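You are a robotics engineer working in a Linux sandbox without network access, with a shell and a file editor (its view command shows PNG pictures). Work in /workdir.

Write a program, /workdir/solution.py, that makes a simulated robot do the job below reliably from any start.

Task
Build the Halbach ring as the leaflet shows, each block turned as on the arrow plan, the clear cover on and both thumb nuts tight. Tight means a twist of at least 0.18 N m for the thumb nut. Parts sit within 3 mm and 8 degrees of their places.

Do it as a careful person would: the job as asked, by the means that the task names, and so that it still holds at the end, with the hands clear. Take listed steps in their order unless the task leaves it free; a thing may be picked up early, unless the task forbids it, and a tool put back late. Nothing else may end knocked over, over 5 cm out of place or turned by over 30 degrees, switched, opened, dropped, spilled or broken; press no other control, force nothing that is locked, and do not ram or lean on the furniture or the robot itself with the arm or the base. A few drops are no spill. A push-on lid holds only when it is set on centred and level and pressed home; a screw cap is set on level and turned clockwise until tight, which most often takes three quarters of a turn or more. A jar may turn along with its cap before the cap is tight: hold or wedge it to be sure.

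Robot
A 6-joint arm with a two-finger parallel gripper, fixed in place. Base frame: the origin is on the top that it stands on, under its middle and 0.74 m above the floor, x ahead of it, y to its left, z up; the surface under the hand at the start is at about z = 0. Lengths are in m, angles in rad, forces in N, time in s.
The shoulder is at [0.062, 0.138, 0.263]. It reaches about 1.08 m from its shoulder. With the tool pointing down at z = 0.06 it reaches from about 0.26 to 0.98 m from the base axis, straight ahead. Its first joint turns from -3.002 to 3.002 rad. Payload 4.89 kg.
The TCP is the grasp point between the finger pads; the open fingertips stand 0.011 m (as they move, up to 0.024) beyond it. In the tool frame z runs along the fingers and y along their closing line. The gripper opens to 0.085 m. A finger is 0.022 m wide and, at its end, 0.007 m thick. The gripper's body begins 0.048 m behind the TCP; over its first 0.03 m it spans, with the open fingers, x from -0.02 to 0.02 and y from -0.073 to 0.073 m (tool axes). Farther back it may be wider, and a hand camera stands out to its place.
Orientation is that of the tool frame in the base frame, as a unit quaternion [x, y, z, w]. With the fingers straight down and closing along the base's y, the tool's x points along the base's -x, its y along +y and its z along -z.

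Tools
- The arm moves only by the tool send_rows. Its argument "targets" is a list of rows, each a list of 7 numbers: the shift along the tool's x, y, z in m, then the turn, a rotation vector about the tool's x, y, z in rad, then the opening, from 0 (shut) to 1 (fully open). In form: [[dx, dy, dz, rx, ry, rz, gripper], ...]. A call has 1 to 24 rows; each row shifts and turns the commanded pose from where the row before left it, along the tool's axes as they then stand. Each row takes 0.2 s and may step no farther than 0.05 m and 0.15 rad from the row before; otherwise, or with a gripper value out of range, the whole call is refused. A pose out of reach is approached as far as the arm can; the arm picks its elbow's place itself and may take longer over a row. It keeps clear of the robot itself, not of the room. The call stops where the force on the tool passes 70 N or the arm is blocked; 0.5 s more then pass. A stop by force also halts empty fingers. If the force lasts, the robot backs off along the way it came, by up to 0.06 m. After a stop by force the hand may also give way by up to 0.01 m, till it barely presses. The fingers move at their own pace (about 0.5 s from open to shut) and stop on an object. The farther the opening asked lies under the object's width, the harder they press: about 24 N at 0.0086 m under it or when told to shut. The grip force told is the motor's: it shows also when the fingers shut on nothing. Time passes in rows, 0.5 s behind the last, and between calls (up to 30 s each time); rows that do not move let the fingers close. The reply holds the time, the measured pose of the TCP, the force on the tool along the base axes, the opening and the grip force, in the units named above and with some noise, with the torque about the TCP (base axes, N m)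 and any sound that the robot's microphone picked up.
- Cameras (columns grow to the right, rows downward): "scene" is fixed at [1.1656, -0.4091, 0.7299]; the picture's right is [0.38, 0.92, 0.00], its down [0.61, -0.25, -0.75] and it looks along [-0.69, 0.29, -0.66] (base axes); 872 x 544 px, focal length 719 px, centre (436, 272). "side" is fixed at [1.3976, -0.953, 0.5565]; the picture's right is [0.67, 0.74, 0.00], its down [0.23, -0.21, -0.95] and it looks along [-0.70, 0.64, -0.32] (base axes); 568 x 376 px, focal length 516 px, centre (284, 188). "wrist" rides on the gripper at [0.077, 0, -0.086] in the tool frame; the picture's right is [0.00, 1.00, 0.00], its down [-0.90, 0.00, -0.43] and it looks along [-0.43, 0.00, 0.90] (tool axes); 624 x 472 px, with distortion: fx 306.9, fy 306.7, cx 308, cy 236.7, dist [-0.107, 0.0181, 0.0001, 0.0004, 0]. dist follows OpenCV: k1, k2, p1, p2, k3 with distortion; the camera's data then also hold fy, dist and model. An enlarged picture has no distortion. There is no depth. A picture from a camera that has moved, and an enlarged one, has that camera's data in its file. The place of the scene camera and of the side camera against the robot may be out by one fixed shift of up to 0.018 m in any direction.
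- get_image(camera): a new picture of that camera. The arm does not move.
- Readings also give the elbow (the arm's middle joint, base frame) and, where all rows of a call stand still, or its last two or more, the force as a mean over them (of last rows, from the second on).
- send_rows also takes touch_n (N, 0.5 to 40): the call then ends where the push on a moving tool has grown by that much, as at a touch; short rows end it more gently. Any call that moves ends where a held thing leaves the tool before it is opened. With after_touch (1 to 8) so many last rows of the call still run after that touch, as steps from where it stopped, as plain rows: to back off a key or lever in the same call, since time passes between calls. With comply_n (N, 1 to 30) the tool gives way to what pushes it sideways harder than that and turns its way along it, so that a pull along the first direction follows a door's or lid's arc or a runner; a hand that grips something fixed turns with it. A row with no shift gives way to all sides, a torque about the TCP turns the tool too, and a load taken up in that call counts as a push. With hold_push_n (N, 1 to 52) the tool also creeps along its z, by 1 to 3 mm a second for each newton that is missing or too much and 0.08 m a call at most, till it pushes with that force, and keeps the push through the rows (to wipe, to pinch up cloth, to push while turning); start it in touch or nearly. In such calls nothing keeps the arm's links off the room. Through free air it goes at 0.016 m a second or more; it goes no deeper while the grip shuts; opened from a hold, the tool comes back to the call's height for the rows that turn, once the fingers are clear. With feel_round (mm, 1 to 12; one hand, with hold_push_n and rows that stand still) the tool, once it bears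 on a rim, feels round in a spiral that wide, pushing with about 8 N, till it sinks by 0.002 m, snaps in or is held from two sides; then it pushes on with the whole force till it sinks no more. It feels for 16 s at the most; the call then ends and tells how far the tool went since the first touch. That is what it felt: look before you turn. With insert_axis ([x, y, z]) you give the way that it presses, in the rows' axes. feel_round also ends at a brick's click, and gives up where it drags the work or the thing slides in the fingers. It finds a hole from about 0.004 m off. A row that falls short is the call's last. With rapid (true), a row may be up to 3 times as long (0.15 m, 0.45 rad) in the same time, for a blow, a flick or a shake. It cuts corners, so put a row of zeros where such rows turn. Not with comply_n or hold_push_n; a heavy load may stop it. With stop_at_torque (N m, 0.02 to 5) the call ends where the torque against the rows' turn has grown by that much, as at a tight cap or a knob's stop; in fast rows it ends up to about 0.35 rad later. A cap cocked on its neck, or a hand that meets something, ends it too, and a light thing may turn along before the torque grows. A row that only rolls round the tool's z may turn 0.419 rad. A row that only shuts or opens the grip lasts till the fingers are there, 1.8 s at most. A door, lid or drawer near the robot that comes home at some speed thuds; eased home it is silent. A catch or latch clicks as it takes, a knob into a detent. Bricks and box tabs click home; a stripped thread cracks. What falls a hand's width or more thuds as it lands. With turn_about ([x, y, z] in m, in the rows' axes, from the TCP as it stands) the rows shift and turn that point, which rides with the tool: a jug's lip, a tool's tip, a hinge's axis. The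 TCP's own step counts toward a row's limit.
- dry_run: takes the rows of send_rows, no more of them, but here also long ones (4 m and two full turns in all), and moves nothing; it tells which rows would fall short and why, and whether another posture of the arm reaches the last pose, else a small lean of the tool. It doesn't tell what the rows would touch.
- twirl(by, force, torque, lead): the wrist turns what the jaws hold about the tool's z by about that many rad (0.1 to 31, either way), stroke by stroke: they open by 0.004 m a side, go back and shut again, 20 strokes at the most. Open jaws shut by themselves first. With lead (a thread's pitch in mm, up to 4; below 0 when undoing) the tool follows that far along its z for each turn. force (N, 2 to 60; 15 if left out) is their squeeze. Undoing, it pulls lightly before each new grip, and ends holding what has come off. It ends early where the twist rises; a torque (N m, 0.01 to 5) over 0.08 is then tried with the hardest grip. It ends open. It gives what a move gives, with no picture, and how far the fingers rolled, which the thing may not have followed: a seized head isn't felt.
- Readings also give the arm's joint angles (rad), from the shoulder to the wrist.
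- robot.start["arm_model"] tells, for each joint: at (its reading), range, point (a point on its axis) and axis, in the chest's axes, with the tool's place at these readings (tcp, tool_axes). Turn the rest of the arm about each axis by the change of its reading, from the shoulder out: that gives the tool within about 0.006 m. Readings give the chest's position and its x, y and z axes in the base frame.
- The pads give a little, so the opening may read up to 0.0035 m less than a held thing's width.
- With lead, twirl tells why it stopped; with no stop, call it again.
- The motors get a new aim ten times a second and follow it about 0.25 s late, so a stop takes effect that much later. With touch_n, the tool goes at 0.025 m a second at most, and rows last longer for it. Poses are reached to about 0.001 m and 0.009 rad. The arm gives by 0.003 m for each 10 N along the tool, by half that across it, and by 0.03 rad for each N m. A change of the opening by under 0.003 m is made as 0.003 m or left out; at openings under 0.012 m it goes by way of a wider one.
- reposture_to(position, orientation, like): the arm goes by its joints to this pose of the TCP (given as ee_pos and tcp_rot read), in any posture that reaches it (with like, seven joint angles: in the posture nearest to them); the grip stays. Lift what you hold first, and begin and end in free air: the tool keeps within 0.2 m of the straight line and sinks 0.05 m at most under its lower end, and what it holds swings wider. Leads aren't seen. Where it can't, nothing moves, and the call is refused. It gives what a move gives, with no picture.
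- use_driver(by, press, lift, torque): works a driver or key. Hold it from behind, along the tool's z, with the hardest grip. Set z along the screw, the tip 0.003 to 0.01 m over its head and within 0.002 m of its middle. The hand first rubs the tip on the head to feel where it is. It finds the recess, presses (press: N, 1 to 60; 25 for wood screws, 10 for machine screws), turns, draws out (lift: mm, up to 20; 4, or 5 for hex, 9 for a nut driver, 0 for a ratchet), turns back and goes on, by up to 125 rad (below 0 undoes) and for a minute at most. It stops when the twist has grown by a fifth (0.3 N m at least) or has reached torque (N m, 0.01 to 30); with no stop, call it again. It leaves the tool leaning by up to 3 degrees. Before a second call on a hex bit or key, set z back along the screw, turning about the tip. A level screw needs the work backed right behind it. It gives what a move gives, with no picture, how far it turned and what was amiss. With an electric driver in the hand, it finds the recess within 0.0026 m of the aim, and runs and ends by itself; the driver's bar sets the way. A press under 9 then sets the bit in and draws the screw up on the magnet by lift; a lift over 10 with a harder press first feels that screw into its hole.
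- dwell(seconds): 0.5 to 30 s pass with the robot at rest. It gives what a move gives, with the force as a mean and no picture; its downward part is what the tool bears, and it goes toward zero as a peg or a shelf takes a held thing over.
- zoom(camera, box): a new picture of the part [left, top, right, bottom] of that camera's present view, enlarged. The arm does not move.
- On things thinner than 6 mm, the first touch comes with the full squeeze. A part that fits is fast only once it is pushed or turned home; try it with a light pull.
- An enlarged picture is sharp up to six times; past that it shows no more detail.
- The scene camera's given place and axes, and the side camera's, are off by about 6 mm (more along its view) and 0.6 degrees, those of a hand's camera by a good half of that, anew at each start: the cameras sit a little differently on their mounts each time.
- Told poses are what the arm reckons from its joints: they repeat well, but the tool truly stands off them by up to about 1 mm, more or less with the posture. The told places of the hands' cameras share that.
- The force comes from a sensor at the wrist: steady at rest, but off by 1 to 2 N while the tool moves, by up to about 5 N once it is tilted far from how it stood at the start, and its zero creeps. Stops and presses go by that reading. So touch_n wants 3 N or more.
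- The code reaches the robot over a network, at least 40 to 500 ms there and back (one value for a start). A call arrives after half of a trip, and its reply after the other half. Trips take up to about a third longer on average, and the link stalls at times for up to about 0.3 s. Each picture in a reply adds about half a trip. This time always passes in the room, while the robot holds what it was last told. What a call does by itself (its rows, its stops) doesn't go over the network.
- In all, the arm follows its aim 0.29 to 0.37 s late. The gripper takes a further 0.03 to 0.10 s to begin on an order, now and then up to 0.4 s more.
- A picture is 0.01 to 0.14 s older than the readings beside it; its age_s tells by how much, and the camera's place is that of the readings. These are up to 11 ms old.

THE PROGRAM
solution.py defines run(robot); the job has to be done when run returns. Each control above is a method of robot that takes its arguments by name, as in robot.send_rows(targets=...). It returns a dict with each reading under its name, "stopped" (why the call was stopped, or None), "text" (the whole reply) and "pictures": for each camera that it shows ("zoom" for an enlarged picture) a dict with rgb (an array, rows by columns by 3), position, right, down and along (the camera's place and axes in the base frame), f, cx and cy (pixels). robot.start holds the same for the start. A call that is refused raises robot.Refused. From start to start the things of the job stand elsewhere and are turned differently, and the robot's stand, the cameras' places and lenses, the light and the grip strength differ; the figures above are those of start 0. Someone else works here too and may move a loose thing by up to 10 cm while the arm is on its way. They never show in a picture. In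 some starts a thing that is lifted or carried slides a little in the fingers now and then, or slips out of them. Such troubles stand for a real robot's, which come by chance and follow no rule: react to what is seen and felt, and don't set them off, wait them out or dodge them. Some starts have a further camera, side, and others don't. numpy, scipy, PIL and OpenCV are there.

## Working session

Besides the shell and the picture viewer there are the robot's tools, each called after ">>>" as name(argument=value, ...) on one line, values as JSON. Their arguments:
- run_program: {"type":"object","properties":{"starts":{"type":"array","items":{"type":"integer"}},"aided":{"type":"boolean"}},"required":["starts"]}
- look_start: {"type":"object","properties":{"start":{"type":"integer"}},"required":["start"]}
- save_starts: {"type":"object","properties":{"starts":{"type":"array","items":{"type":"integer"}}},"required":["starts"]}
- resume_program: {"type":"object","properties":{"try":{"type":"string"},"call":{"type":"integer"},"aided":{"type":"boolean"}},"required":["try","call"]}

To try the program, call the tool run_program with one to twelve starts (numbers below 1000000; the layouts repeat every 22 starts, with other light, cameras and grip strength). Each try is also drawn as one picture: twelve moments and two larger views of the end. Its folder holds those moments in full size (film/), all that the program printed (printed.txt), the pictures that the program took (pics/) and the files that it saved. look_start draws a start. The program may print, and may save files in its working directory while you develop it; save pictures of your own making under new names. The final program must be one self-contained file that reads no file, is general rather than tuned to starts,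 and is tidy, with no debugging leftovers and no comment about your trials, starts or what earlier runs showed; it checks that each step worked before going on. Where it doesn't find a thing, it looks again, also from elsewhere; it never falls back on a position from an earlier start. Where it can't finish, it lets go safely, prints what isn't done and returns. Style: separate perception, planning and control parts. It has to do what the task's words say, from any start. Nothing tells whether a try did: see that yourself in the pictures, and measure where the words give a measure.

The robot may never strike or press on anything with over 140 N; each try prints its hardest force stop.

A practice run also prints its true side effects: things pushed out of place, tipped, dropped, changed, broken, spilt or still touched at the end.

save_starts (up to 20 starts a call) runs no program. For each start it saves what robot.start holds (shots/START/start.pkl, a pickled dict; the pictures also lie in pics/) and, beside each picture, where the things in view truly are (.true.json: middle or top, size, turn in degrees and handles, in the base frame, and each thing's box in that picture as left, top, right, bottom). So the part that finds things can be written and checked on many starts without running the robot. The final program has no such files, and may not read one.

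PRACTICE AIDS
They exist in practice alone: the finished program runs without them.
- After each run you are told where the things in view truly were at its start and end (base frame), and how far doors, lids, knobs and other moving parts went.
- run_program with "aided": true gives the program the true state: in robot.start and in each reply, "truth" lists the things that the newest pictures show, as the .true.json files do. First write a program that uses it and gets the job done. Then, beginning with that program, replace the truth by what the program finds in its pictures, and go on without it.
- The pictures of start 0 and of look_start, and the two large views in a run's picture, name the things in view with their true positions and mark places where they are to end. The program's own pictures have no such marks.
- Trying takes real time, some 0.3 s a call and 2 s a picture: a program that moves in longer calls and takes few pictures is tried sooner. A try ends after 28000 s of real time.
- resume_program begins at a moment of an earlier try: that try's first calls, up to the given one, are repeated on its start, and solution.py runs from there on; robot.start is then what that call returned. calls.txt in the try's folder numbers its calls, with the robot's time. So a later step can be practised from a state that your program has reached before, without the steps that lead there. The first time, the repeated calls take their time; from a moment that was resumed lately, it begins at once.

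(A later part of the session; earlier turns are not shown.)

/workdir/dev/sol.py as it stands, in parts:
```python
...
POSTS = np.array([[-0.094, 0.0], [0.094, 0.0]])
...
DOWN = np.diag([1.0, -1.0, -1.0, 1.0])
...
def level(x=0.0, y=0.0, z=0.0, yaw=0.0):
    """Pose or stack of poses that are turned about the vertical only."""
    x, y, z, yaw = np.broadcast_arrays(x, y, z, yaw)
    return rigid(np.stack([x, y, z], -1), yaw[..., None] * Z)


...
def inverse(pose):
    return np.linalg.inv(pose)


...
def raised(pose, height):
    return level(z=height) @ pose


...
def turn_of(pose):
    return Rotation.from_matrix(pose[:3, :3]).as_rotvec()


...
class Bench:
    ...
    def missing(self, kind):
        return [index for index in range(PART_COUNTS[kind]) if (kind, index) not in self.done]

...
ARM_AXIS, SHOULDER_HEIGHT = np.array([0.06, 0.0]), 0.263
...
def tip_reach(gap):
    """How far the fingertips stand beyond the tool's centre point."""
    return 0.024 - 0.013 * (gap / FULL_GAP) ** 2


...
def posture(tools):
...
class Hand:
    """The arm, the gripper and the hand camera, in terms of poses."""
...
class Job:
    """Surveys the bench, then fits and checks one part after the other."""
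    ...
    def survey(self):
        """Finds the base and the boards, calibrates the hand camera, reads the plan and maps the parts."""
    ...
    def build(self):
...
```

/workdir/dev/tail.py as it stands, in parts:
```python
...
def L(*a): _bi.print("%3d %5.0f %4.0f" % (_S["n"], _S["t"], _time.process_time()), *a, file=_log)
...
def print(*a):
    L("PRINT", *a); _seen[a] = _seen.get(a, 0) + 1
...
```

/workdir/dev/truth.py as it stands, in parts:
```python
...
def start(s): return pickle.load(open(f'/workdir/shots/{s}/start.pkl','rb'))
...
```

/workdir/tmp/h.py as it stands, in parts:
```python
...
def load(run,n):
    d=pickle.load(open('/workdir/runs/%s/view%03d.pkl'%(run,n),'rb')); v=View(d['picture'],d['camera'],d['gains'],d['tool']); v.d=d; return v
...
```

```bash
cd /workdir; cat dev/tail.py dev/x_dry.py dev/x_res.py dev/build.sh; ls runs | tail -30; ls runs/034_start108; head -50 runs/034_start108/calls.txt
```

```text
# ---- development tail ----
import time as _time, pickle as _pickle, os as _os, traceback as _tb, builtins as _bi
np.set_printoptions(suppress=True, precision=2, linewidth=200)
_log = open("log.txt", "w", buffering=1)
_S = dict(n=0, pic=0, t=0, job=None)
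def L(*a): _bi.print("%3d %5.0f %4.0f" % (_S["n"], _S["t"], _time.process_time()), *a, file=_log)
_seen = {}
def print(*a):
    L("PRINT", *a); _seen[a] = _seen.get(a, 0) + 1
def P(T):
    if T is None: return "None"
    return "[%.1f %.1f %.1f y%.1f t%.1f]" % (*T[:3, 3] * 1000, np.degrees(yaw_of(T)), np.degrees(np.arccos(np.clip(T[2, 2], -1, 1))))
def _f(x):
    if isinstance(x, np.ndarray): return P(x) if x.shape == (4, 4) else (str(x) if x.size < 9 else "arr%s" % (x.shape,))
    if isinstance(x, Part): return x.kind + P(x.pose)
    if isinstance(x, Grasp): return "grasp" + P(x.tool) + ("" if x.rest is None else "SHIFT" + P(x.rest))
    if isinstance(x, (tuple, list)): return "(" + " ".join(map(_f, x[:9])) + ")" if not (len(x) and isinstance(x[0], np.ndarray) and len(x) > 3) else "n%d" % len(x)
    if isinstance(x, (float, np.floating)): return "%.4g" % x
    if isinstance(x, (View, Job, Bench, Hand)) or callable(x): return ""
    return str(x)
def _wrap(owner, name, args=True, enter=False):
    get = (lambda: owner[name]) if isinstance(owner, dict) else (lambda: getattr(owner, name))
    fn = get()
    def w(*a, **k):
        if enter: L(">", name, *map(_f, a))
        r = fn(*a, **k)
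        if not enter or r is not None: L(" ", name, *(map(_f, a) if args and not enter else ()), "->", _f(r))
        return r
    owner.__setitem__(name, w) if isinstance(owner, dict) else setattr(owner, name, w)
for _n in "calibrate find_plan find_leaflet find_base read_plan".split(): _wrap(globals(), _n, False)
for _n in "measure_loose measure_held measure_seated".split(): _wrap(globals(), _n)
for _n in "choose_grasp track_base sight_base is_seated".split(): _wrap(Job, _n)
for _n in "fit return_to_nut set_down recover locate_base search_parts search_base lower_onto press_home lift_off_base start_thread tighten check_blocks".split(): _wrap(Job, _n, enter=True)
_fe = fit_edges
def fit_edges(view, edges, pose, *a, **k):
    r = _fe(view, edges, pose, *a, **k)
    if len(edges) > 150 and any(edges is e for e in EDGES.values()) is False: L("    base fit", P(r[0]), "%.2f" % r[1])
    return r
_np = Job.note_parts
def _note(self, view, *a, **k):
    _np(self, view, *a, **k); L("  map", " ".join("%s(%.0f,%.0f%s)" % (p.kind[0], *p.pose[:2, 3] * 1000, "" if p.pose[2, 2] > .95 and p.pose[2, 3] < .02 else ",z%.0f,t%.0f" % (p.pose[2, 3] * 1000, np.degrees(np.arccos(np.clip(p.pose[2, 2], -1, 1))))) for p in self.world.loose))
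Job.note_parts = _note
_look = Hand.look
def _lk(self, points=None):
    v = _look(self, points); _S["pic"] += 1
    _pickle.dump(dict(picture={k: x for k, x in v.picture.items()}, camera=v.camera, gains=self.gains, tool=v.tool, gap=self.gap, held=None if self.held is None else (self.held.kind, self.held.pose), base=_S["job"].world.base, done=set(_S["job"].world.done)), open("view%03d.pkl" % _S["n"], "wb"))
    return v
Hand.look = _lk
def _state(job):
    w, h = job.world, job.hand
    return dict(world={**w.__dict__, "loose": [p.__dict__ for p in w.loose]}, hand={**{k: v for k, v in h.__dict__.items() if k not in ("robot", "reading", "lens")}, "held": h.held and h.held.__dict__, "lens": {**h.lens, "rgb": np.zeros((472, 624, 0))}})
class _Robot:
    def __init__(s, r): s.r = r; s.start = r.start; s.Refused = r.Refused
    def __getattr__(s, name):
        def call(**k):
            if _S["job"] is not None: _pickle.dump((_S["n"], _state(_S["job"])), _states); _states.flush()
            r = getattr(s.r, name)(**k); _S["n"] += 1; _S["t"] = r.get("t", _S["t"])
            if "ee_pos" in r:
                o = {a: b for a, b in k.items() if a not in ("targets", "insert_axis")}
                L("      ", name, len(k.get("targets", [])), o or "", np.array(r["ee_pos"]) * 1000, "q7 %.2f" % r["joint angles"][6], "F", r["ft_force"], "Tz", r["ft_torque"][2], "gap", r["finger_gap"], r["grasp_force"], (r["stopped"] or "")[:90], *[l[:150] for l in r["text"].split("\n") if "out of reach" in l or "heard" in l or "sound" in l or "microph" in l], r.get("sound", "") or r.get("sounds", ""))
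            elif name == "dry_run":
                if "fall short" in r["text"]: L("       dry", r["text"][:150].replace("\n", " "))
            else: L("      ", name)
            return r
        return call
_states = open("states.pkl", "wb")
_init = Job.__init__
def _ji(self, robot): _init(self, robot); _S["job"] = self
Job.__init__ = _ji
def restore(robot, folder, n):
    f = open("/workdir/runs/%s/states.pkl" % folder, "rb")
    while True:
        k, st = _pickle.load(f)
        if k == n: break
    job = Job.__new__(Job); job.robot = robot; job.setbacks = (Trouble, robot.Refused); job.world = World(); job.hand = Hand.__new__(Hand)
    job.world.__dict__.update(st["world"]); job.world.loose = [Part(**p) for p in st["world"]["loose"]]
    job.hand.__dict__.update(st["hand"]); job.hand.held = st["hand"]["held"] and Part(**st["hand"]["held"]); job.hand.robot = robot; job.hand.reading = robot.start
    _S["job"] = job; _S["n"] = n
    return job
_run = run
def _judge(robot):
    th = {}
    for c in [c for c in robot.start["pictures"] if c != "zoom"] or ["wrist", "scene"]:
        t = robot.get_image(camera=c).get("truth")
        if t is None: return
        for x in (t["things"] if isinstance(t, dict) else t): th[x["name"], tuple(x["centre"])] = x
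    by = lambda n: [x for x in th.values() if x["name"] == n]
    if not by("ring base"): return _bi.print("JUDGE no base")
    b = by("ring base")[0]; base = level(*b["centre"][:2], 0, np.radians(b["yaw"])) @ level(0, .01)
    def off(x, p): return np.linalg.norm(carry(base, np.array([p]))[0] - x["centre"])
    e = []
    for x in by("arrow block"):
        k = np.argmin([off(x, (*p, .03)) for p in POCKETS])
        e.append((off(x, (*POCKETS[k], .03)) * 1000, abs(np.degrees(wrapped(np.radians(x["yaw"] + 90 - b["yaw"]) - 2 * POCKET_ANGLES[k] + np.pi / 2)))))
    e = np.array(e).reshape(-1, 2)
    _bi.print("JUDGE blocks ok %d/%d worst %s cover %s nuts %s" % (((e[:, 0] < 3) & (e[:, 1] < 8)).sum(), len(e), e.max(0, initial=0).round(1), [float(round(off(x, (0, 0, .06)) * 1000, 1)) for x in by("clear cover")],
              [(float(round(min(off(x, (*p, .059)) for p in POSTS) * 1000, 1)), x["centre"][2]) for x in by("thumb nut")]))
def run(robot):
    try:
        (globals().get("experiment") or _run)(_Robot(robot))
        _bi.print(" | ".join("%dx %s" % (n, a[0].replace("Setback: ", "")) for a, n in _seen.items())); _judge(robot)
    except SystemExit: L("exit")
    except Exception: L(_tb.format_exc()); raise
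def experiment(robot):
    import re
    hand = Hand(robot.r); rng = np.random.default_rng(1); out = []
    while len(out) < 330:
        a = rng.uniform(-2.3, 2.3); r = rng.uniform(0.28, 0.6)
        lean = rng.uniform(0, 1.0); d = rng.uniform(0, 2 * np.pi)
        goal = rigid((0.06 + r * np.cos(a), r * np.sin(a), 0.025), lean * np.array([np.cos(d), np.sin(d), 0])) @ DOWN
        goal = goal @ level(yaw=rng.uniform(-2.5, 2.5) - posture(goal).roll)
        if posture(goal).ease < 0 or posture(goal @ level(z=-STANDOFF)).ease < 0: continue
        if min(STAND[0].distance(posture(goal).balls[:16, :3])) > 0.16 and posture(goal).ease > 0.06 and rng.random() < 0.9: continue
        out1 = level(0.06 + 0.6 * np.cos(a), 0.6 * np.sin(a), 0.25) @ DOWN
        out1 = out1 @ level(yaw=posture(goal).roll - posture(out1).roll)
        arc = [level(0.06) @ level(yaw=s * a) @ level(0.6, 0, 0.25) @ DOWN for s in np.linspace(0, 1, 6)]
        arc = [t @ level(yaw=posture(goal).roll * s - posture(t).roll) for t, s in zip(arc, np.linspace(0, 1, 6))]
        hover = goal @ level(z=-STANDOFF)
        mid = sweep(arc[-1], raised(hover, 0.08), step=0.06)
        if posture(mid).ease.min() < 0 or abs(np.diff(posture(np.array([arc[-1], *mid, hover, goal])).roll)).max() > 1: continue
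        poses = np.array([*arc, *mid[-12:], raised(hover, 0.04), hover, goal @ level(z=-0.05), goal @ level(z=-0.025), goal])
        steps = inverse(np.array([hand.aim, *poses[:-1]])) @ poses
        rows = [[*map(float, step[:3, 3]), *map(float, turn_of(step)), 0.4] for step in steps]
        try: text = robot.r.dry_run(targets=rows)["text"]
        except robot.Refused as e: continue
        out.append((poses, text))
    _pickle.dump(out, open("dry.pkl", "wb"))


def experiment(robot):
    job = restore(robot, "029_start61", 283)
    try:
        job.build()
    except Trouble as trouble:
        print(f"Giving up: {trouble!r}.")
    job.withdraw()
    job.report()
#!/bin/bash
# usage: build.sh [dev|final] [experiment file]
cd /workdir; cat src/*.py > dev/sol.py
if [ "$1" = dev ]; then cat src/*.py dev/tail.py $2 > solution.py; fi
if [ "$1" = final ]; then cat src/*.py > solution.py; fi
032_start77
032_start79
032_start80
032_start81
032_start82
032_start83
033_start75
033_start80
033_start84
033_start85
033_start88
033_start89
033_start90
033_start91
033_start92
033_start93
033_start94
033_start95
034_start100
034_start101
034_start102
034_start103
034_start104
034_start105
034_start108
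034_start109
034_start96
034_start97
034_start98
034_start99
calls.txt
film
film.png
pics
printed.txt
solution.py
1 1.0 s send_rows
2 1.1 s get_image
3 1.3 s get_image
4 2.2 s dry_run
5 6.2 s send_rows
6 6.3 s zoom
7 6.7 s dry_run
8 9.7 s send_rows
9 9.8 s zoom
10 10.1 s dry_run
11 13.3 s send_rows
12 13.4 s zoom
13 13.7 s dry_run
14 16.7 s send_rows
15 16.8 s zoom
16 17.7 s dry_run
17 19.3 s send_rows
18 19.4 s zoom
19 19.7 s dry_run
20 23.6 s send_rows
21 23.8 s zoom
22 24.0 s dry_run
23 27.8 s send_rows
24 27.9 s zoom
25 29.2 s dry_run
26 32.2 s send_rows
27 32.3 s zoom
28 32.8 s dry_run
29 36.6 s send_rows
30 36.7 s zoom
31 37.0 s get_image
32 44.0 s dry_run
33 47.0 s send_rows
34 47.1 s zoom
35 47.7 s zoom
36 48.1 s dry_run
37 49.3 s send_rows
38 51.5 s send_rows
39 52.7 s send_rows
40 52.8 s dry_run
41 55.0 s send_rows
42 55.1 s zoom
43 55.3 s zoom
44 56.4 s send_rows
45 57.4 s send_rows
46 58.7 s send_rows
47 65.3 s send_rows
48 66.5 s send_rows
49 66.6 s dry_run
50 67.8 s send_rows
```

View /workdir/runs/034_start108/film.png

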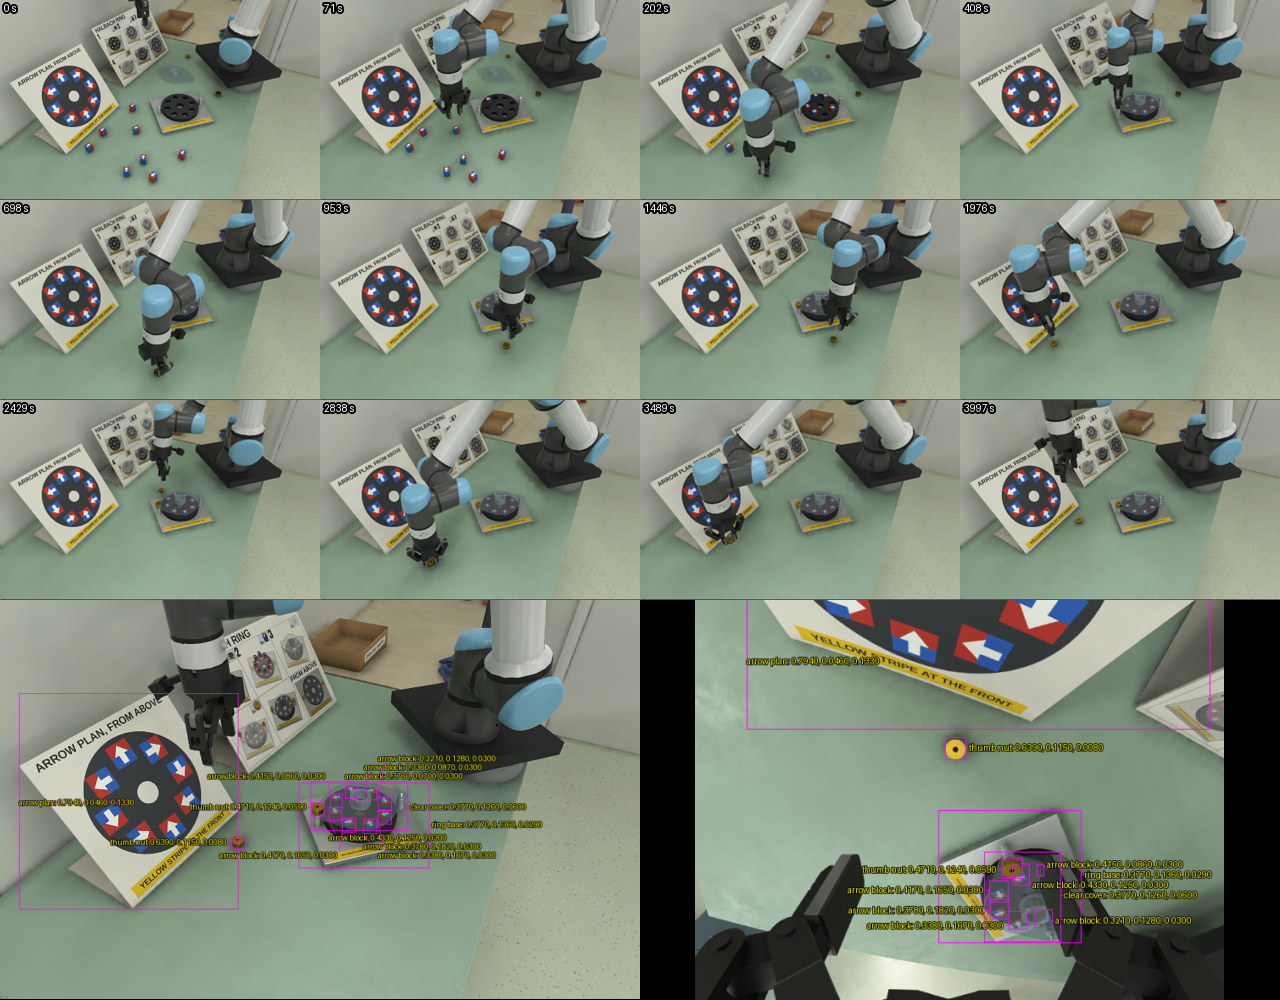

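```bash
cd /workdir; head -20 runs/034_start108/printed.txt; ls shots | tr '\n' ' '; cat > tmp/q1.py <<'E'
import sys, json, glob, pickle
sys.path.insert(0,'/workdir/dev')
from sol import *
np.set_printoptions(suppress=True, precision=3, linewidth=200)
import os
for d in sorted(glob.glob('/workdir/shots/*'), key=lambda s:int(s.split('/')[-1]) if s.split('/')[-1].isdigit() else 1e9):
    fs = glob.glob(d+'/**/*.true.json', recursive=True)
    if not fs: continue
    b=None
    for f in fs:
        t=json.load(open(f))
        for x in (t['things'] if isinstance(t,dict) else t):
            if x['name']=='ring base': b=x
    if b is None: continue
    base = level(*b['centre'][:2],0,np.radians(b['yaw']))@level(0,.01)
    out=[]
    for p in POSTS:
        tool = base@level(*p,0.059+0.008-0.0115+tip_reach(0.026))@DOWN
        tool = tool@level(yaw=-posture(tool).roll)
        out.append((np.linalg.norm(tool[:2,3]-ARM_AXIS), float(posture(tool).ease)))
    n=int(d.split('/')[-1])
    print(n, n%22, base[:2,3], b['yaw'], np.round(out,3).tolist())
E
python3 tmp/q1.py
```

```text
Setback: the block has slid too far in the fingers.
Setback: no nut could be taken.
Setback: no nut could be taken.
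Setback: no nut could be taken.
Setback: no nut could be taken.
Setback: no nut could be taken.
Setback: no nut could be taken.
Setback: no nut could be taken.
Setback: no nut could be taken.
Setback: no nut could be taken.
Setback: no nut could be taken.
Setback: no nut could be taken.
Setback: no nut could be taken.
Setback: no nut could be taken.
Giving up: Trouble('no nut could be taken').
Not done: 1 nut(s) still to be fitted.
0 1 10 11 13 14 15 16 17 18 19 2 22 23 24 25 26 27 28 29 3 30 32 33 35 36 37 38 39 4 40 41 5 6 7 8 9 0 0 [ 0.508 -0.058] -2.0 [[0.359, 0.082], [0.546, 0.082]]
1 1 [0.192 0.405] 77.0 [[0.333, 0.059], [0.52, 0.082]]
2 2 [ 0.28  -0.504] -90.0 [[0.465, 0.081], [0.637, 0.088]]
3 3 [0.427 0.223] 117.0 [[0.433, 0.082], [0.447, 0.082]]
4 4 [0.517 0.122] -141.0 [[0.561, 0.082], [0.389, 0.082]]
5 5 [ 0.474 -0.139] 15.0 [[0.363, 0.082], [0.518, 0.082]]
6 6 [ 0.447 -0.29 ] 82.0 [[0.535, 0.084], [0.446, 0.082]]
7 7 [ 0.489 -0.214] -174.0 [[0.561, 0.082], [0.403, 0.083]]
8 8 [ 0.537 -0.173] 172.0 [[0.599, 0.082], [0.415, 0.082]]
9 9 [0.495 0.085] -136.0 [[0.525, 0.082], [0.368, 0.082]]
10 10 [ 0.473 -0.258] -180.0 [[0.569, 0.082], [0.41, 0.084]]
11 11 [0.531 0.128] -133.0 [[0.57, 0.082], [0.412, 0.082]]
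13 13 [ 0.428 -0.243] 31.0 [[0.41, 0.085], [0.489, 0.082]]
14 14 [ 0.497 -0.324] 1.0 [[0.473, 0.084], [0.621, 0.082]]
15 15 [ 0.508 -0.287] 176.0 [[0.616, 0.082], [0.452, 0.083]]
16 16 [0.547 0.075] -138.0 [[0.573, 0.082], [0.417, 0.082]]
17 17 [ 0.486 -0.291] -175.0 [[0.591, 0.082], [0.447, 0.084]]
18 18 [ 0.436 -0.317] -86.0 [[0.432, 0.082], [0.562, 0.084]]
19 19 [0.452 0.05 ] -135.0 [[0.473, 0.082], [0.326, 0.052]]
22 0 [ 0.508 -0.058] -2.0 [[0.359, 0.082], [0.546, 0.082]]
23 1 [0.192 0.405] 77.0 [[0.333, 0.059], [0.52, 0.082]]
24 2 [ 0.28  -0.504] -90.0 [[0.465, 0.081], [0.637, 0.088]]
25 3 [0.427 0.223] 117.0 [[0.433, 0.082], [0.447, 0.082]]
26 4 [0.517 0.122] -141.0 [[0.561, 0.082], [0.389, 0.082]]
27 5 [ 0.474 -0.139] 15.0 [[0.363, 0.082], [0.518, 0.082]]
28 6 [ 0.447 -0.29 ] 82.0 [[0.535, 0.084], [0.446, 0.082]]
29 7 [ 0.489 -0.214] -174.0 [[0.561, 0.082], [0.403, 0.083]]
30 8 [ 0.537 -0.173] 172.0 [[0.599, 0.082], [0.415, 0.082]]
32 10 [ 0.473 -0.258] -180.0 [[0.569, 0.082], [0.41, 0.084]]
33 11 [0.531 0.128] -133.0 [[0.57, 0.082], [0.412, 0.082]]
35 13 [ 0.428 -0.243] 31.0 [[0.41, 0.085], [0.489, 0.082]]
36 14 [ 0.497 -0.324] 1.0 [[0.473, 0.084], [0.621, 0.082]]
37 15 [ 0.508 -0.287] 176.0 [[0.616, 0.082], [0.452, 0.083]]
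38 16 [0.547 0.075] -138.0 [[0.573, 0.082], [0.417, 0.082]]
39 17 [ 0.486 -0.291] -175.0 [[0.591, 0.082], [0.447, 0.084]]
40 18 [ 0.436 -0.317] -86.0 [[0.432, 0.082], [0.562, 0.084]]
41 19 [0.452 0.05 ] -135.0 [[0.473, 0.082], [0.326, 0.052]]
```

```bash
cd /workdir; cat > dev/x_in.py <<'E'


def experiment(robot):
    hand = Hand(robot.r)
    out = []
    for a in (0.52, 0.0, -0.6, 1.2):
      for z in (0.075, 0.12):
        for roll in (-2.5, -1.2, 0, 1.2, 2.5):
            radii = np.arange(0.30, 0.18, -0.006)
            tools = [level(0.06 + r * np.cos(a), r * np.sin(a), z) @ DOWN for r in (0.45, *radii)]
            tools = [t @ level(yaw=roll - posture(t).roll) for t in tools]
            first = raised(tools[0], 0.15)
            poses = np.array([first @ level(yaw=-roll / 2), first, *tools])
            steps = inverse(np.array([hand.aim, *poses[:-1]])) @ poses
            rows = [[*map(float, step[:3, 3]), *map(float, turn_of(step)), 0.4] for step in steps]
            try: text = robot.r.dry_run(targets=rows)["text"]
            except robot.Refused as e: text = str(e)
            L(a, z, roll, text.replace("\n", " | "))
    L(np.c_[np.arange(len(radii)) + 4, radii * 1000, posture(np.array(tools[1:])).ease * 1000])
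E
dev/build.sh dev dev/x_in.py
```

```text
(no output)
```

>>> run_program(starts=[108], aided=true)

```text
start 108: the program ran to its end; ended at 5 s after 43 calls; force stops 0; side effects: none; picture: runs/035_start108/film.png
truly, at the start (base frame, m): ring base middle [0.377, 0.138, 0.029], turned 179.0 degrees; arrow block middle [0.709, 0.161, 0.016], turned -54.0 degrees; arrow block middle [0.657, 0.359, 0.016], turned 166.0 degrees; arrow block middle [0.58, 0.404, 0.016], turned -65.0 degrees; arrow block middle [0.458, 0.355, 0.016], turned -51.0 degrees; arrow block middle [0.57, 0.065, 0.016], turned -62.0 degrees; arrow block middle [0.585, 0.192, 0.016], turned 105.0 degrees; arrow block middle [0.592, 0.33, 0.016], turned 156.0 degrees; arrow block middle [0.766, 0.221, 0.016], turned 131.0 degrees; clear cover middle [0.3, -0.131, 0.014], turned -45.0 degrees; thumb nut middle [0.169, 0.089, 0.008], turned 123.0 degrees; thumb nut middle [0.167, -0.27, 0.008], turned 138.0 degrees; leaflet middle [0.472, -0.315, 0.133], turned -141.0 degrees
truly, at the end (base frame, m): ring base middle [0.377, 0.138, 0.029], turned 179.0 degrees; arrow block middle [0.709, 0.161, 0.016], turned -54.0 degrees; arrow block middle [0.657, 0.359, 0.016], turned 166.0 degrees; arrow block middle [0.58, 0.404, 0.016], turned -65.0 degrees; arrow block middle [0.458, 0.355, 0.016], turned -51.0 degrees; arrow block middle [0.57, 0.065, 0.016], turned -62.0 degrees; arrow block middle [0.585, 0.192, 0.016], turned 105.0 degrees; arrow block middle [0.592, 0.33, 0.016], turned 156.0 degrees; arrow block middle [0.766, 0.221, 0.016], turned 131.0 degrees; clear cover middle [0.3, -0.131, 0.014], turned -45.0 degrees; thumb nut middle [0.169,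 0.089, 0.008], turned 123.0 degrees; thumb nut middle [0.167, -0.27, 0.008], turned 138.0 degrees; leaflet middle [0.472, -0.315, 0.133], turned -141.0 degrees

JUDGE blocks ok 0/8 worst [346.5 154. ] cover [274.0] nuts [(131.2, 0.008), (419.2, 0.008)]
```

```bash
cd /workdir; cut -c1-420 runs/035_start108/log.txt | awk 'NR<=10 || (NR>10 && NR%3==0 && NR<41) || NR>40' | head -70
```

```text
  0     0    1 0.52 0.075 -2.5 would fall short: row 9, 10, 11, 12, 13, 14, 15, 16, 17, 18, 19, 20, 21, 22, 23 (row 9: the arm would meet the robot's body; short by 0.003 m and 0.0 rad; another posture of the arm reaches the last pose)
  0     0    1 0.52 0.075 -1.2 would fall short: row 10, 11, 12, 13, 14, 15, 16, 17, 18, 19, 20, 21, 22, 23 (row 10: the arm would meet the robot's body; short by 0.008 m and 0.017 rad; another posture of the arm reaches the last pose)
  0     0    1 0.52 0.075 0 would fall short: row 10, 11, 12, 13, 14, 15, 16, 17, 18, 19, 20, 21, 22, 23 (row 10: the arm would meet the robot's body; short by 0.009 m and 0.017 rad; no clear posture reaches the last pose from here; it does with the tool turned by [-0.227, -0.122, 0.0] rad about the base axes)
  0     0    1 0.52 0.075 1.2 would fall short: row 10, 11, 12, 13, 14, 15, 16, 17, 18, 19, 20, 21, 22, 23 (row 10: the arm would meet the robot's body; short by 0.009 m and 0.017 rad; another posture of the arm reaches the last pose)
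  0     0    1 0.52 0.075 2.5 would fall short: row 10, 11, 12, 13, 14, 15, 16, 17, 18, 19, 20, 21, 22, 23 (row 10: the arm would meet the robot's body; short by 0.008 m and 0.017 rad; another posture of the arm reaches the last pose)
  0     0    1 0.52 0.12 -2.5 would fall short: row 13, 14, 15, 16, 17, 18, 19, 20, 21, 22, 23 (row 13: the arm would meet the robot's body; short by 0.008 m and 0.017 rad; no clear posture reaches the last pose from here; it does with the tool turned by [-0.209, -0.157, 0.0] rad about the base axes)
  0     0    1 0.52 0.12 -1.2 would fall short: row 13, 14, 15, 16, 17, 18, 19, 20, 21, 22, 23 (row 13: the arm would meet the robot's body; short by 0.008 m and 0.017 rad; no clear posture reaches the last pose from here; it does with the tool turned by [-0.157, -0.209, 0.0] rad about the base axes)
  0     0    1 0.52 0.12 0 would fall short: row 13, 14, 15, 16, 17, 18, 19, 20, 21, 22, 23 (row 13: the arm would meet the robot's body; short by 0.008 m and 0.017 rad; no clear posture reaches the last pose from here; it does with the tool turned by [-0.506, 0.14, 0.0] rad about the base axes)
  0     0    1 0.52 0.12 1.2 would fall short: row 13, 14, 15, 16, 17, 18, 19, 20, 21, 22, 23 (row 13: the arm would meet the robot's body; short by 0.008 m and 0.017 rad; no clear posture reaches the last pose from here; it does with the tool turned by [-0.017, 0.262, 0.0] rad about the base axes)
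  0     0    1 0.52 0.12 2.5 would fall short: row 13, 14, 15, 16, 17, 18, 19, 20, 21, 22, 23 (row 13: the arm would meet the robot's body; short by 0.008 m and 0.017 rad; no clear posture reaches the last pose from here; it does with the tool turned by [-0.244, -0.087, 0.0] rad about the base axes)
  0     0    1 0.0 0.075 -1.2 would fall short: row 10, 11, 12, 13, 14, 15, 16, 17, 18, 19, 20, 21, 22, 23 (row 10: the arm would meet the robot's body; short by 0.008 m and 0.017 rad; another posture of the arm reaches the last pose)
  0     0    1 0.0 0.075 2.5 would fall short: row 10, 11, 12, 13, 14, 15, 16, 17, 18, 19, 20, 21, 22, 23 (row 10: the arm would meet the robot's body; short by 0.008 m and 0.017 rad; another posture of the arm reaches the last pose)
  0     0    1 0.0 0.12 0 would fall short: row 13, 14, 15, 16, 17, 18, 19, 20, 21, 22, 23 (row 13: the arm would meet the robot's body; short by 0.008 m and 0.017 rad; no clear posture reaches the last pose from here; it does with the tool turned by [-0.367, 0.384, 0.0] rad about the base axes)
  0     0    1 -0.6 0.075 -2.5 would fall short: row 9, 10, 11, 12, 13, 14, 15, 16, 17, 18, 19, 20, 21, 22, 23 (row 9: the arm would meet the robot's body; short by 0.003 m and 0.0 rad; another posture of the arm reaches the last pose)
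  0     0    1 -0.6 0.075 1.2 would fall short: row 10, 11, 12, 13, 14, 15, 16, 17, 18, 19, 20, 21, 22, 23 (row 10: the arm would meet the robot's body; short by 0.009 m and 0.017 rad; another posture of the arm reaches the last pose)
  0     0    1 -0.6 0.12 -1.2 would fall short: row 13, 14, 15, 16, 17, 18, 19, 20, 21, 22, 23 (row 13: the arm would meet the robot's body; short by 0.008 m and 0.017 rad; no clear posture reaches the last pose from here; it does with the tool turned by [-0.262, 0.052, 0.0] rad about the base axes)
  0     0    1 -0.6 0.12 2.5 would fall short: row 12, 13, 14, 15, 16, 17, 18, 19, 20, 21, 22, 23 (row 12: the arm would meet the robot's body; short by 0.003 m and 0.0 rad; no clear posture reaches the last pose from here; it does with the tool turned by [-0.192, 0.175, 0.0] rad about the base axes)
  0     0    1 1.2 0.075 0 would fall short: row 10, 11, 12, 13, 14, 15, 16, 17, 18, 19, 20, 21, 22, 23 (row 10: the arm would meet the robot's body; short by 0.009 m and 0.017 rad; no clear posture reaches the last pose from here)
  0     0    1 1.2 0.12 -2.5 would fall short: row 13, 14, 15, 16, 17, 18, 19, 20, 21, 22, 23 (row 13: the arm would meet the robot's body; short by 0.008 m and 0.017 rad; no clear posture reaches the last pose from here; it does with the tool turned by [-0.07, -0.262, 0.0] rad about the base axes)
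  0     0    1 1.2 0.12 1.2 would fall short: row 13, 14, 15, 16, 17, 18, 19, 20, 21, 22, 23 (row 13: the arm would meet the robot's body; short by 0.008 m and 0.017 rad; no clear posture reaches the last pose from here; it does with the tool turned by [-0.175, 0.192, 0.0] rad about the base axes)
  0     0    1 [[  4.   300.    42.35]
 [  5.   294.    36.59]
 [  6.   288.    30.86]
 [  7.   282.    25.17]
 [  8.   276.    19.52]
 [  9.   270.    13.93]
 [ 10.   264.     8.39]
 [ 11.   258.     2.93]
 [ 12.   252.    -2.45]
 [ 13.   246.    -7.74]
 [ 14.   240.   -12.92]
 [ 15.   234.   -17.97]
 [ 16.   228.   -22.86]
 [ 17.   222.   -27.58]
 [ 18.   216.   -32.09]
 [ 19.   210.   -36.35]
 [ 20.   204.   -40.32]
 [ 21.   198.   -43.93]
 [ 22.   192.   -47.13]
 [ 23.   186.   -49.84]]
```

```bash
cd /workdir; awk '{ $1="";$2="";$3=""; print}' runs/034_start108/calls.txt | sort | uniq -c; wc -l runs/034_start108/calls.txt; ls runs/034_start108/pics | head; ls runs/034_start108/pics | wc -l; cat runs/034_start108/pics/$(ls runs/034_start108/pics | grep json | sed -n 20p) | head -c 600; cat tmp/ed.py
```

```text
    883    dry_run
      3    get_image
   1794    send_rows
    701    zoom
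3381 runs/034_start108/calls.txt
000_scene.json
000_scene.png
000_side.json
000_side.png
000_wrist.json
000_wrist.png
002_scene.json
002_scene.png
003_side.json
003_side.png
1414
{"position": [0.4139, 0.0074, 0.2171], "right": [-0.9998, 0.0213, 0.0033], "down": [0.0206, 0.8964, 0.4428], "along": [0.0064, 0.4428, -0.8966], "f": 1729.7, "cx": 323.4, "cy": 299.2, "age_s": 0.053}A='/workdir/src/a_head.py'; B='/workdir/src/b_see.py'; C='/workdir/src/c_plan.py'; D='/workdir/src/d_control.py'; T='/workdir/dev/tail.py'
def sub(path, old, new, count=1):
    s=open(path).read(); assert old in s, (path, old); open(path,'w').write(s.replace(old,new,count))
def between(path, a, b, new):
    s=open(path).read(); i=s.index(a); j=s.index(b,i+1) if b else len(s); open(path,'w').write(s[:i]+new+s[j:])
```

```bash
cd /workdir; cat > dev/x_none.py <<'E'


def experiment(robot):
    L(robot.start["text"])
    raise SystemExit
E
dev/build.sh dev dev/x_none.py; awk '$2>380 && $2<620 {printf "%s:%s:%s ", $1,$2,substr($4,1,1)}' runs/034_start108/calls.txt
```

```text
296:381.8:s 297:383.1:s 298:386.6:s 299:387.6:s 300:388.8:s 301:392.8:s 302:394.0:s 303:397.6:s 304:398.6:s 305:399.8:s 306:403.4:s 307:404.6:s 308:408.3:s 309:409.2:s 310:410.4:s 311:414.4:s 312:415.6:s 313:419.2:s 314:420.2:s 315:421.4:s 316:422.8:s 317:424.0:s 318:425.4:s 319:426.4:s 320:427.6:s 321:429.5:s 322:433.7:s 323:434.9:s 324:435.0:d 325:436.2:s 326:436.3:z 327:440.3:d 328:443.9:s 329:444.0:z 330:444.3:z 331:447.4:d 332:448.6:s 333:451.0:s 334:452.2:s 335:456.8:d 336:462.4:s 337:462.5:z 338:462.8:d 339:463.8:s 340:465.6:s 341:466.8:s 342:466.9:d 343:468.1:s 344:468.2:z 345:468.5:z 346:471.4:d 347:474.9:s 348:475.1:z 349:475.4:z 350:479.1:d 351:480.3:s 352:482.7:s 353:484.1:s 354:486.0:d 355:488.6:s 356:488.7:z 357:489.0:d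 358:490.0:s 359:491.7:s 360:492.9:s 361:493.0:d 362:494.2:s 363:494.3:z 364:494.7:z 365:497.5:d 366:499.3:s 367:501.5:s 368:502.7:s 369:504.9:d 370:507.2:s 371:507.4:z 372:507.6:d 373:508.6:s 374:510.4:s 375:511.6:s 376:511.7:d 377:512.9:s 378:513.0:z 379:513.3:z 380:516.5:d 381:517.7:s 382:520.1:s 383:521.2:s 384:522.8:d 385:525.0:s 386:525.1:z 387:525.4:d 388:526.3:s 389:528.2:s 390:529.4:s 391:529.5:d 392:530.7:s 393:530.8:z 394:531.1:z 395:534.4:d 396:535.6:s 397:538.1:s 398:539.3:s 399:540.8:d 400:543.0:s 401:543.1:z 402:543.4:d 403:544.4:s 404:546.2:s 405:547.4:s 406:547.5:d 407:548.7:s 408:548.8:z 409:549.2:z 410:552.5:d 411:553.8:s 412:556.1:s 413:557.3:s 414:558.9:d 415:561.1:s 416:561.2:z 417:561.5:d 418:562.5:s 419:564.3:s 420:565.5:s 421:565.6:d 422:566.8:s 423:566.9:z 424:567.3:z 425:569.9:d 426:571.2:s 427:573.6:s 428:574.8:s 429:576.4:d 430:578.4:s 431:578.5:z 432:578.7:d 433:579.7:s 434:581.5:s 435:582.7:s 436:582.8:d 437:584.0:s 438:584.1:z 439:584.5:z 440:587.8:d 441:589.1:s 442:591.5:s 443:592.9:s 444:595.3:d 445:596.9:s 446:597.0:z 447:597.3:d 448:598.3:s 449:600.0:s 450:601.2:s 451:601.3:d 452:602.5:s 453:602.6:z 454:602.9:z 455:606.1:d 456:607.3:s 457:609.7:s 458:610.9:s 459:612.9:d 460:616.9:s 461:617.0:z 462:617.2:d 463:618.2:s 
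```

>>> resume_program(try="034_start108", call=345)

```text
start 108: the program ran to its end; ended at 469 s after 0 calls; force stops 1, the hardest at 70 N; side effects: none; picture: runs/036_start108/film.png
truly, at the start (base frame, m): ring base middle [0.377, 0.138, 0.029], turned 179.0 degrees; arrow block middle [0.709, 0.161, 0.016], turned -54.0 degrees; arrow block middle [0.657, 0.359, 0.016], turned 166.0 degrees; arrow block middle [0.58, 0.404, 0.016], turned -65.0 degrees; arrow block middle [0.458, 0.355, 0.016], turned -51.0 degrees; arrow block middle [0.57, 0.065, 0.016], turned -62.0 degrees; arrow block middle [0.585, 0.192, 0.016], turned 105.0 degrees; arrow block middle [0.592, 0.33, 0.016], turned 156.0 degrees; arrow block middle [0.766, 0.221, 0.016], turned 131.0 degrees; clear cover middle [0.3, -0.131, 0.014], turned -45.0 degrees; thumb nut middle [0.169, 0.089, 0.008], turned 123.0 degrees; thumb nut middle [0.167, -0.27, 0.008], turned 138.0 degrees; leaflet middle [0.472, -0.315, 0.133], turned -141.0 degrees
truly, at the end (base frame, m): ring base middle [0.377, 0.136, 0.029], turned 179.0 degrees; arrow block middle [0.433, 0.125, 0.03], turned -1.0 degrees; arrow block middle [0.378, 0.182, 0.03], turned 179.0 degrees; arrow block middle [0.376, 0.07, 0.03], turned 179.0 degrees; arrow block middle [0.338, 0.167, 0.03], turned -91.0 degrees; arrow block middle [0.415, 0.086, 0.03], turned -91.0 degrees; arrow block middle [0.417, 0.165, 0.03], turned 89.0 degrees; arrow block middle [0.336, 0.087, 0.03], turned 89.0 degrees; arrow block middle [0.321, 0.128, 0.03], turned -2.0 degrees; clear cover middle [0.377, 0.126, 0.06], turned -1.0 degrees; thumb nut middle [0.394, -0.087, 0.008], turned 47.0 degrees; thumb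 nut middle [0.471, 0.124, 0.059], turned -89.0 degrees; leaflet middle [0.472, -0.315, 0.133], turned -141.0 degrees
```

```bash
cd /workdir; awk 'NR>30 && NR<297 {printf "%s:%s%.1f ", $1,substr($4,1,1),$2-t} {t=$2}' runs/034_start108/calls.txt | sed 's/\([0-9]*:d\)/\n\1/g' | paste -sd' ' | fold -w 220
```

```text
31:g0.3  32:d7.0 33:s3.0 34:z0.1 35:z0.6  36:d0.4 37:s1.2 38:s2.2 39:s1.2  40:d0.1 41:s2.2 42:z0.1 43:z0.2 44:s1.1 45:s1.0 46:s1.3 47:s6.6 48:s1.2  49:d0.1 50:s1.2 51:z0.2  52:d0.4 53:s1.8 54:z0.1 55:z0.7  56:d0.6 57:s1.
2 58:s2.4 59:s1.2  60:d0.1 61:s2.2 62:z0.1 63:z0.4 64:s1.4 65:s1.0 66:s2.1 67:s1.2  68:d0.1 69:s1.2 70:z0.1  71:d0.4 72:s2.0 73:z0.1 74:z0.4  75:d0.3 76:s1.2 77:s2.2 78:s1.2  79:d0.1 80:s2.6 81:z0.1 82:z0.2 83:s1.4 84:s1
.0 85:s1.3 86:s8.9 87:s1.0  88:d0.1 89:s1.2 90:z0.1  91:d0.4 92:s2.1 93:z0.1 94:z0.8  95:d0.4 96:s1.2 97:s2.2 98:s1.2  99:d0.1 100:s3.3 101:z0.1 102:z0.2 103:s1.1 104:s1.0 105:s1.3 106:s5.2 107:s1.7  108:d0.1 109:s1.2 11
0:z0.2  111:d0.2 112:s2.8 113:z0.1 114:z0.4  115:d0.3 116:s1.2 117:s2.4 118:s1.2  119:d0.1 120:s3.2 121:z0.2 122:z0.1 123:s1.2 124:s1.1 125:s1.4 126:s9.3 127:s1.2  128:d0.1 129:s1.2 130:z0.1  131:d0.2 132:s3.8 133:z0.1 1
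34:z0.4  135:d0.3 136:s1.2 137:s2.4 138:s1.2  139:d0.1 140:s4.4 141:z0.1 142:z0.2 143:s1.1 144:s1.1 145:s1.3 146:s1.2 147:s7.7 148:s1.2  149:d0.1 150:s1.2 151:z0.1  152:d0.2 153:s2.8 154:z0.1 155:z0.4  156:d0.4 157:s1.2 
158:s2.2 159:s1.2  160:d0.1 161:s3.0 162:z0.1 163:z0.2 164:s1.1 165:s1.0 166:s1.2 167:s19.1 168:s2.0  169:d0.1 170:s1.2 171:z0.1  172:d0.3 173:s2.8 174:z0.1 175:z0.3  176:d0.4 177:s1.1 178:s2.3 179:s1.3  180:d0.2 181:s4.
8 182:z0.1 183:z0.2  184:d0.9 185:s2.2 186:z0.1  187:d0.2 188:s1.0 189:s1.7 190:s1.2  191:d0.1 192:s1.2 193:z0.1 194:z0.4  195:d0.3 196:s2.2 197:z0.1  198:d0.9 199:s2.2 200:z0.2 201:z0.3  202:d0.6 203:s1.1 204:s2.4 205:s
1.2  206:d0.1 207:s2.8 208:z0.1 209:z0.2 210:s1.1 211:s1.0 212:s1.4 213:s3.8 214:s1.2  215:d0.1 216:s1.2 217:z0.0  218:d0.2 219:s1.3 220:z0.1 221:z0.2 222:z0.1 223:z0.3 224:z0.2 225:z0.2 226:z0.2  227:d2.4 228:s3.2 229:z
0.2  230:d2.6 231:s1.2 232:s2.4 233:s1.2  234:d0.3 235:s2.1 236:z0.1  237:d0.4 238:s1.0 239:s1.7 240:s1.2  241:d0.1 242:s1.2 243:z0.1  244:d0.6 245:s2.2 246:z0.2  247:d0.6 248:s1.2 249:s2.1 250:s1.3  251:d0.1 252:s2.4 25
3:z0.1 254:s1.1 255:s1.0 256:s1.9 257:s1.0  258:d0.1 259:s1.2  260:d0.1 261:s1.0 262:z0.1  263:d0.6 264:s4.0 265:z0.1 266:z0.5  267:d0.5 268:s1.4 269:s2.2 270:s1.1  271:d0.2 272:s5.4 273:z0.1 274:z0.2 275:s1.1 276:s1.0 2
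77:s1.1 278:s1.3 279:s5.7 280:s1.2 281:s1.1 282:s1.2 283:s3.7 284:s1.0 285:s1.2 286:s3.6 287:s1.5 288:s3.5 289:s1.0 290:s1.2 291:s3.6 292:s1.3 293:s3.6 294:s0.9 295:s1.2 296:s3.6 
```

```bash
cd /workdir; cat > dev/x_blocks.py <<'E'


def experiment(robot):
    job = Job(robot)
    job.survey()
    fit = job.fit
    def limited(kind):
        if kind == "nut" and len(job.world.missing("nut")) == 1: raise SystemExit
        fit(kind)
    job.fit = limited
    job.build()
E
dev/build.sh dev dev/x_blocks.py
```

```text
(no output)
```

>>> run_program(starts=[108], aided=true)

```text
start 108: the program ran to its end; ended at 385 s after 297 calls; force stops 0; side effects: none; picture: runs/037_start108/film.png
truly, at the start (base frame, m): ring base middle [0.377, 0.138, 0.029], turned 179.0 degrees; arrow block middle [0.709, 0.161, 0.016], turned -54.0 degrees; arrow block middle [0.657, 0.359, 0.016], turned 166.0 degrees; arrow block middle [0.58, 0.404, 0.016], turned -65.0 degrees; arrow block middle [0.458, 0.355, 0.016], turned -51.0 degrees; arrow block middle [0.57, 0.065, 0.016], turned -62.0 degrees; arrow block middle [0.585, 0.192, 0.016], turned 105.0 degrees; arrow block middle [0.592, 0.33, 0.016], turned 156.0 degrees; arrow block middle [0.766, 0.221, 0.016], turned 131.0 degrees; clear cover middle [0.3, -0.131, 0.014], turned -45.0 degrees; thumb nut middle [0.169, 0.089, 0.008], turned 123.0 degrees; thumb nut middle [0.167, -0.27, 0.008], turned 138.0 degrees; leaflet middle [0.472, -0.315, 0.133], turned -141.0 degrees
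truly, at the end (base frame, m): ring base middle [0.377, 0.138, 0.029], turned 179.0 degrees; arrow block middle [0.433, 0.127, 0.03], turned -1.0 degrees; arrow block middle [0.378, 0.184, 0.03], turned 179.0 degrees; arrow block middle [0.376, 0.072, 0.03], turned 179.0 degrees; arrow block middle [0.338, 0.168, 0.03], turned -91.0 degrees; arrow block middle [0.416, 0.087, 0.03], turned -91.0 degrees; arrow block middle [0.418, 0.167, 0.03], turned 89.0 degrees; arrow block middle [0.336, 0.09, 0.03], turned 89.0 degrees; arrow block middle [0.32, 0.129, 0.03], turned -1.0 degrees; clear cover middle [0.376, 0.128, 0.06], turned -1.0 degrees; thumb nut middle [0.169, 0.089, 0.008], turned 123.0 degrees; thumb nut middle [0.471, 0.126, 0.059], turned -89.0 degrees; arrow plan middle [0.794, 0.046, 0.133], turned -139.0 degrees; leaflet middle [0.472, -0.315, 0.133], turned -141.0 degrees
```

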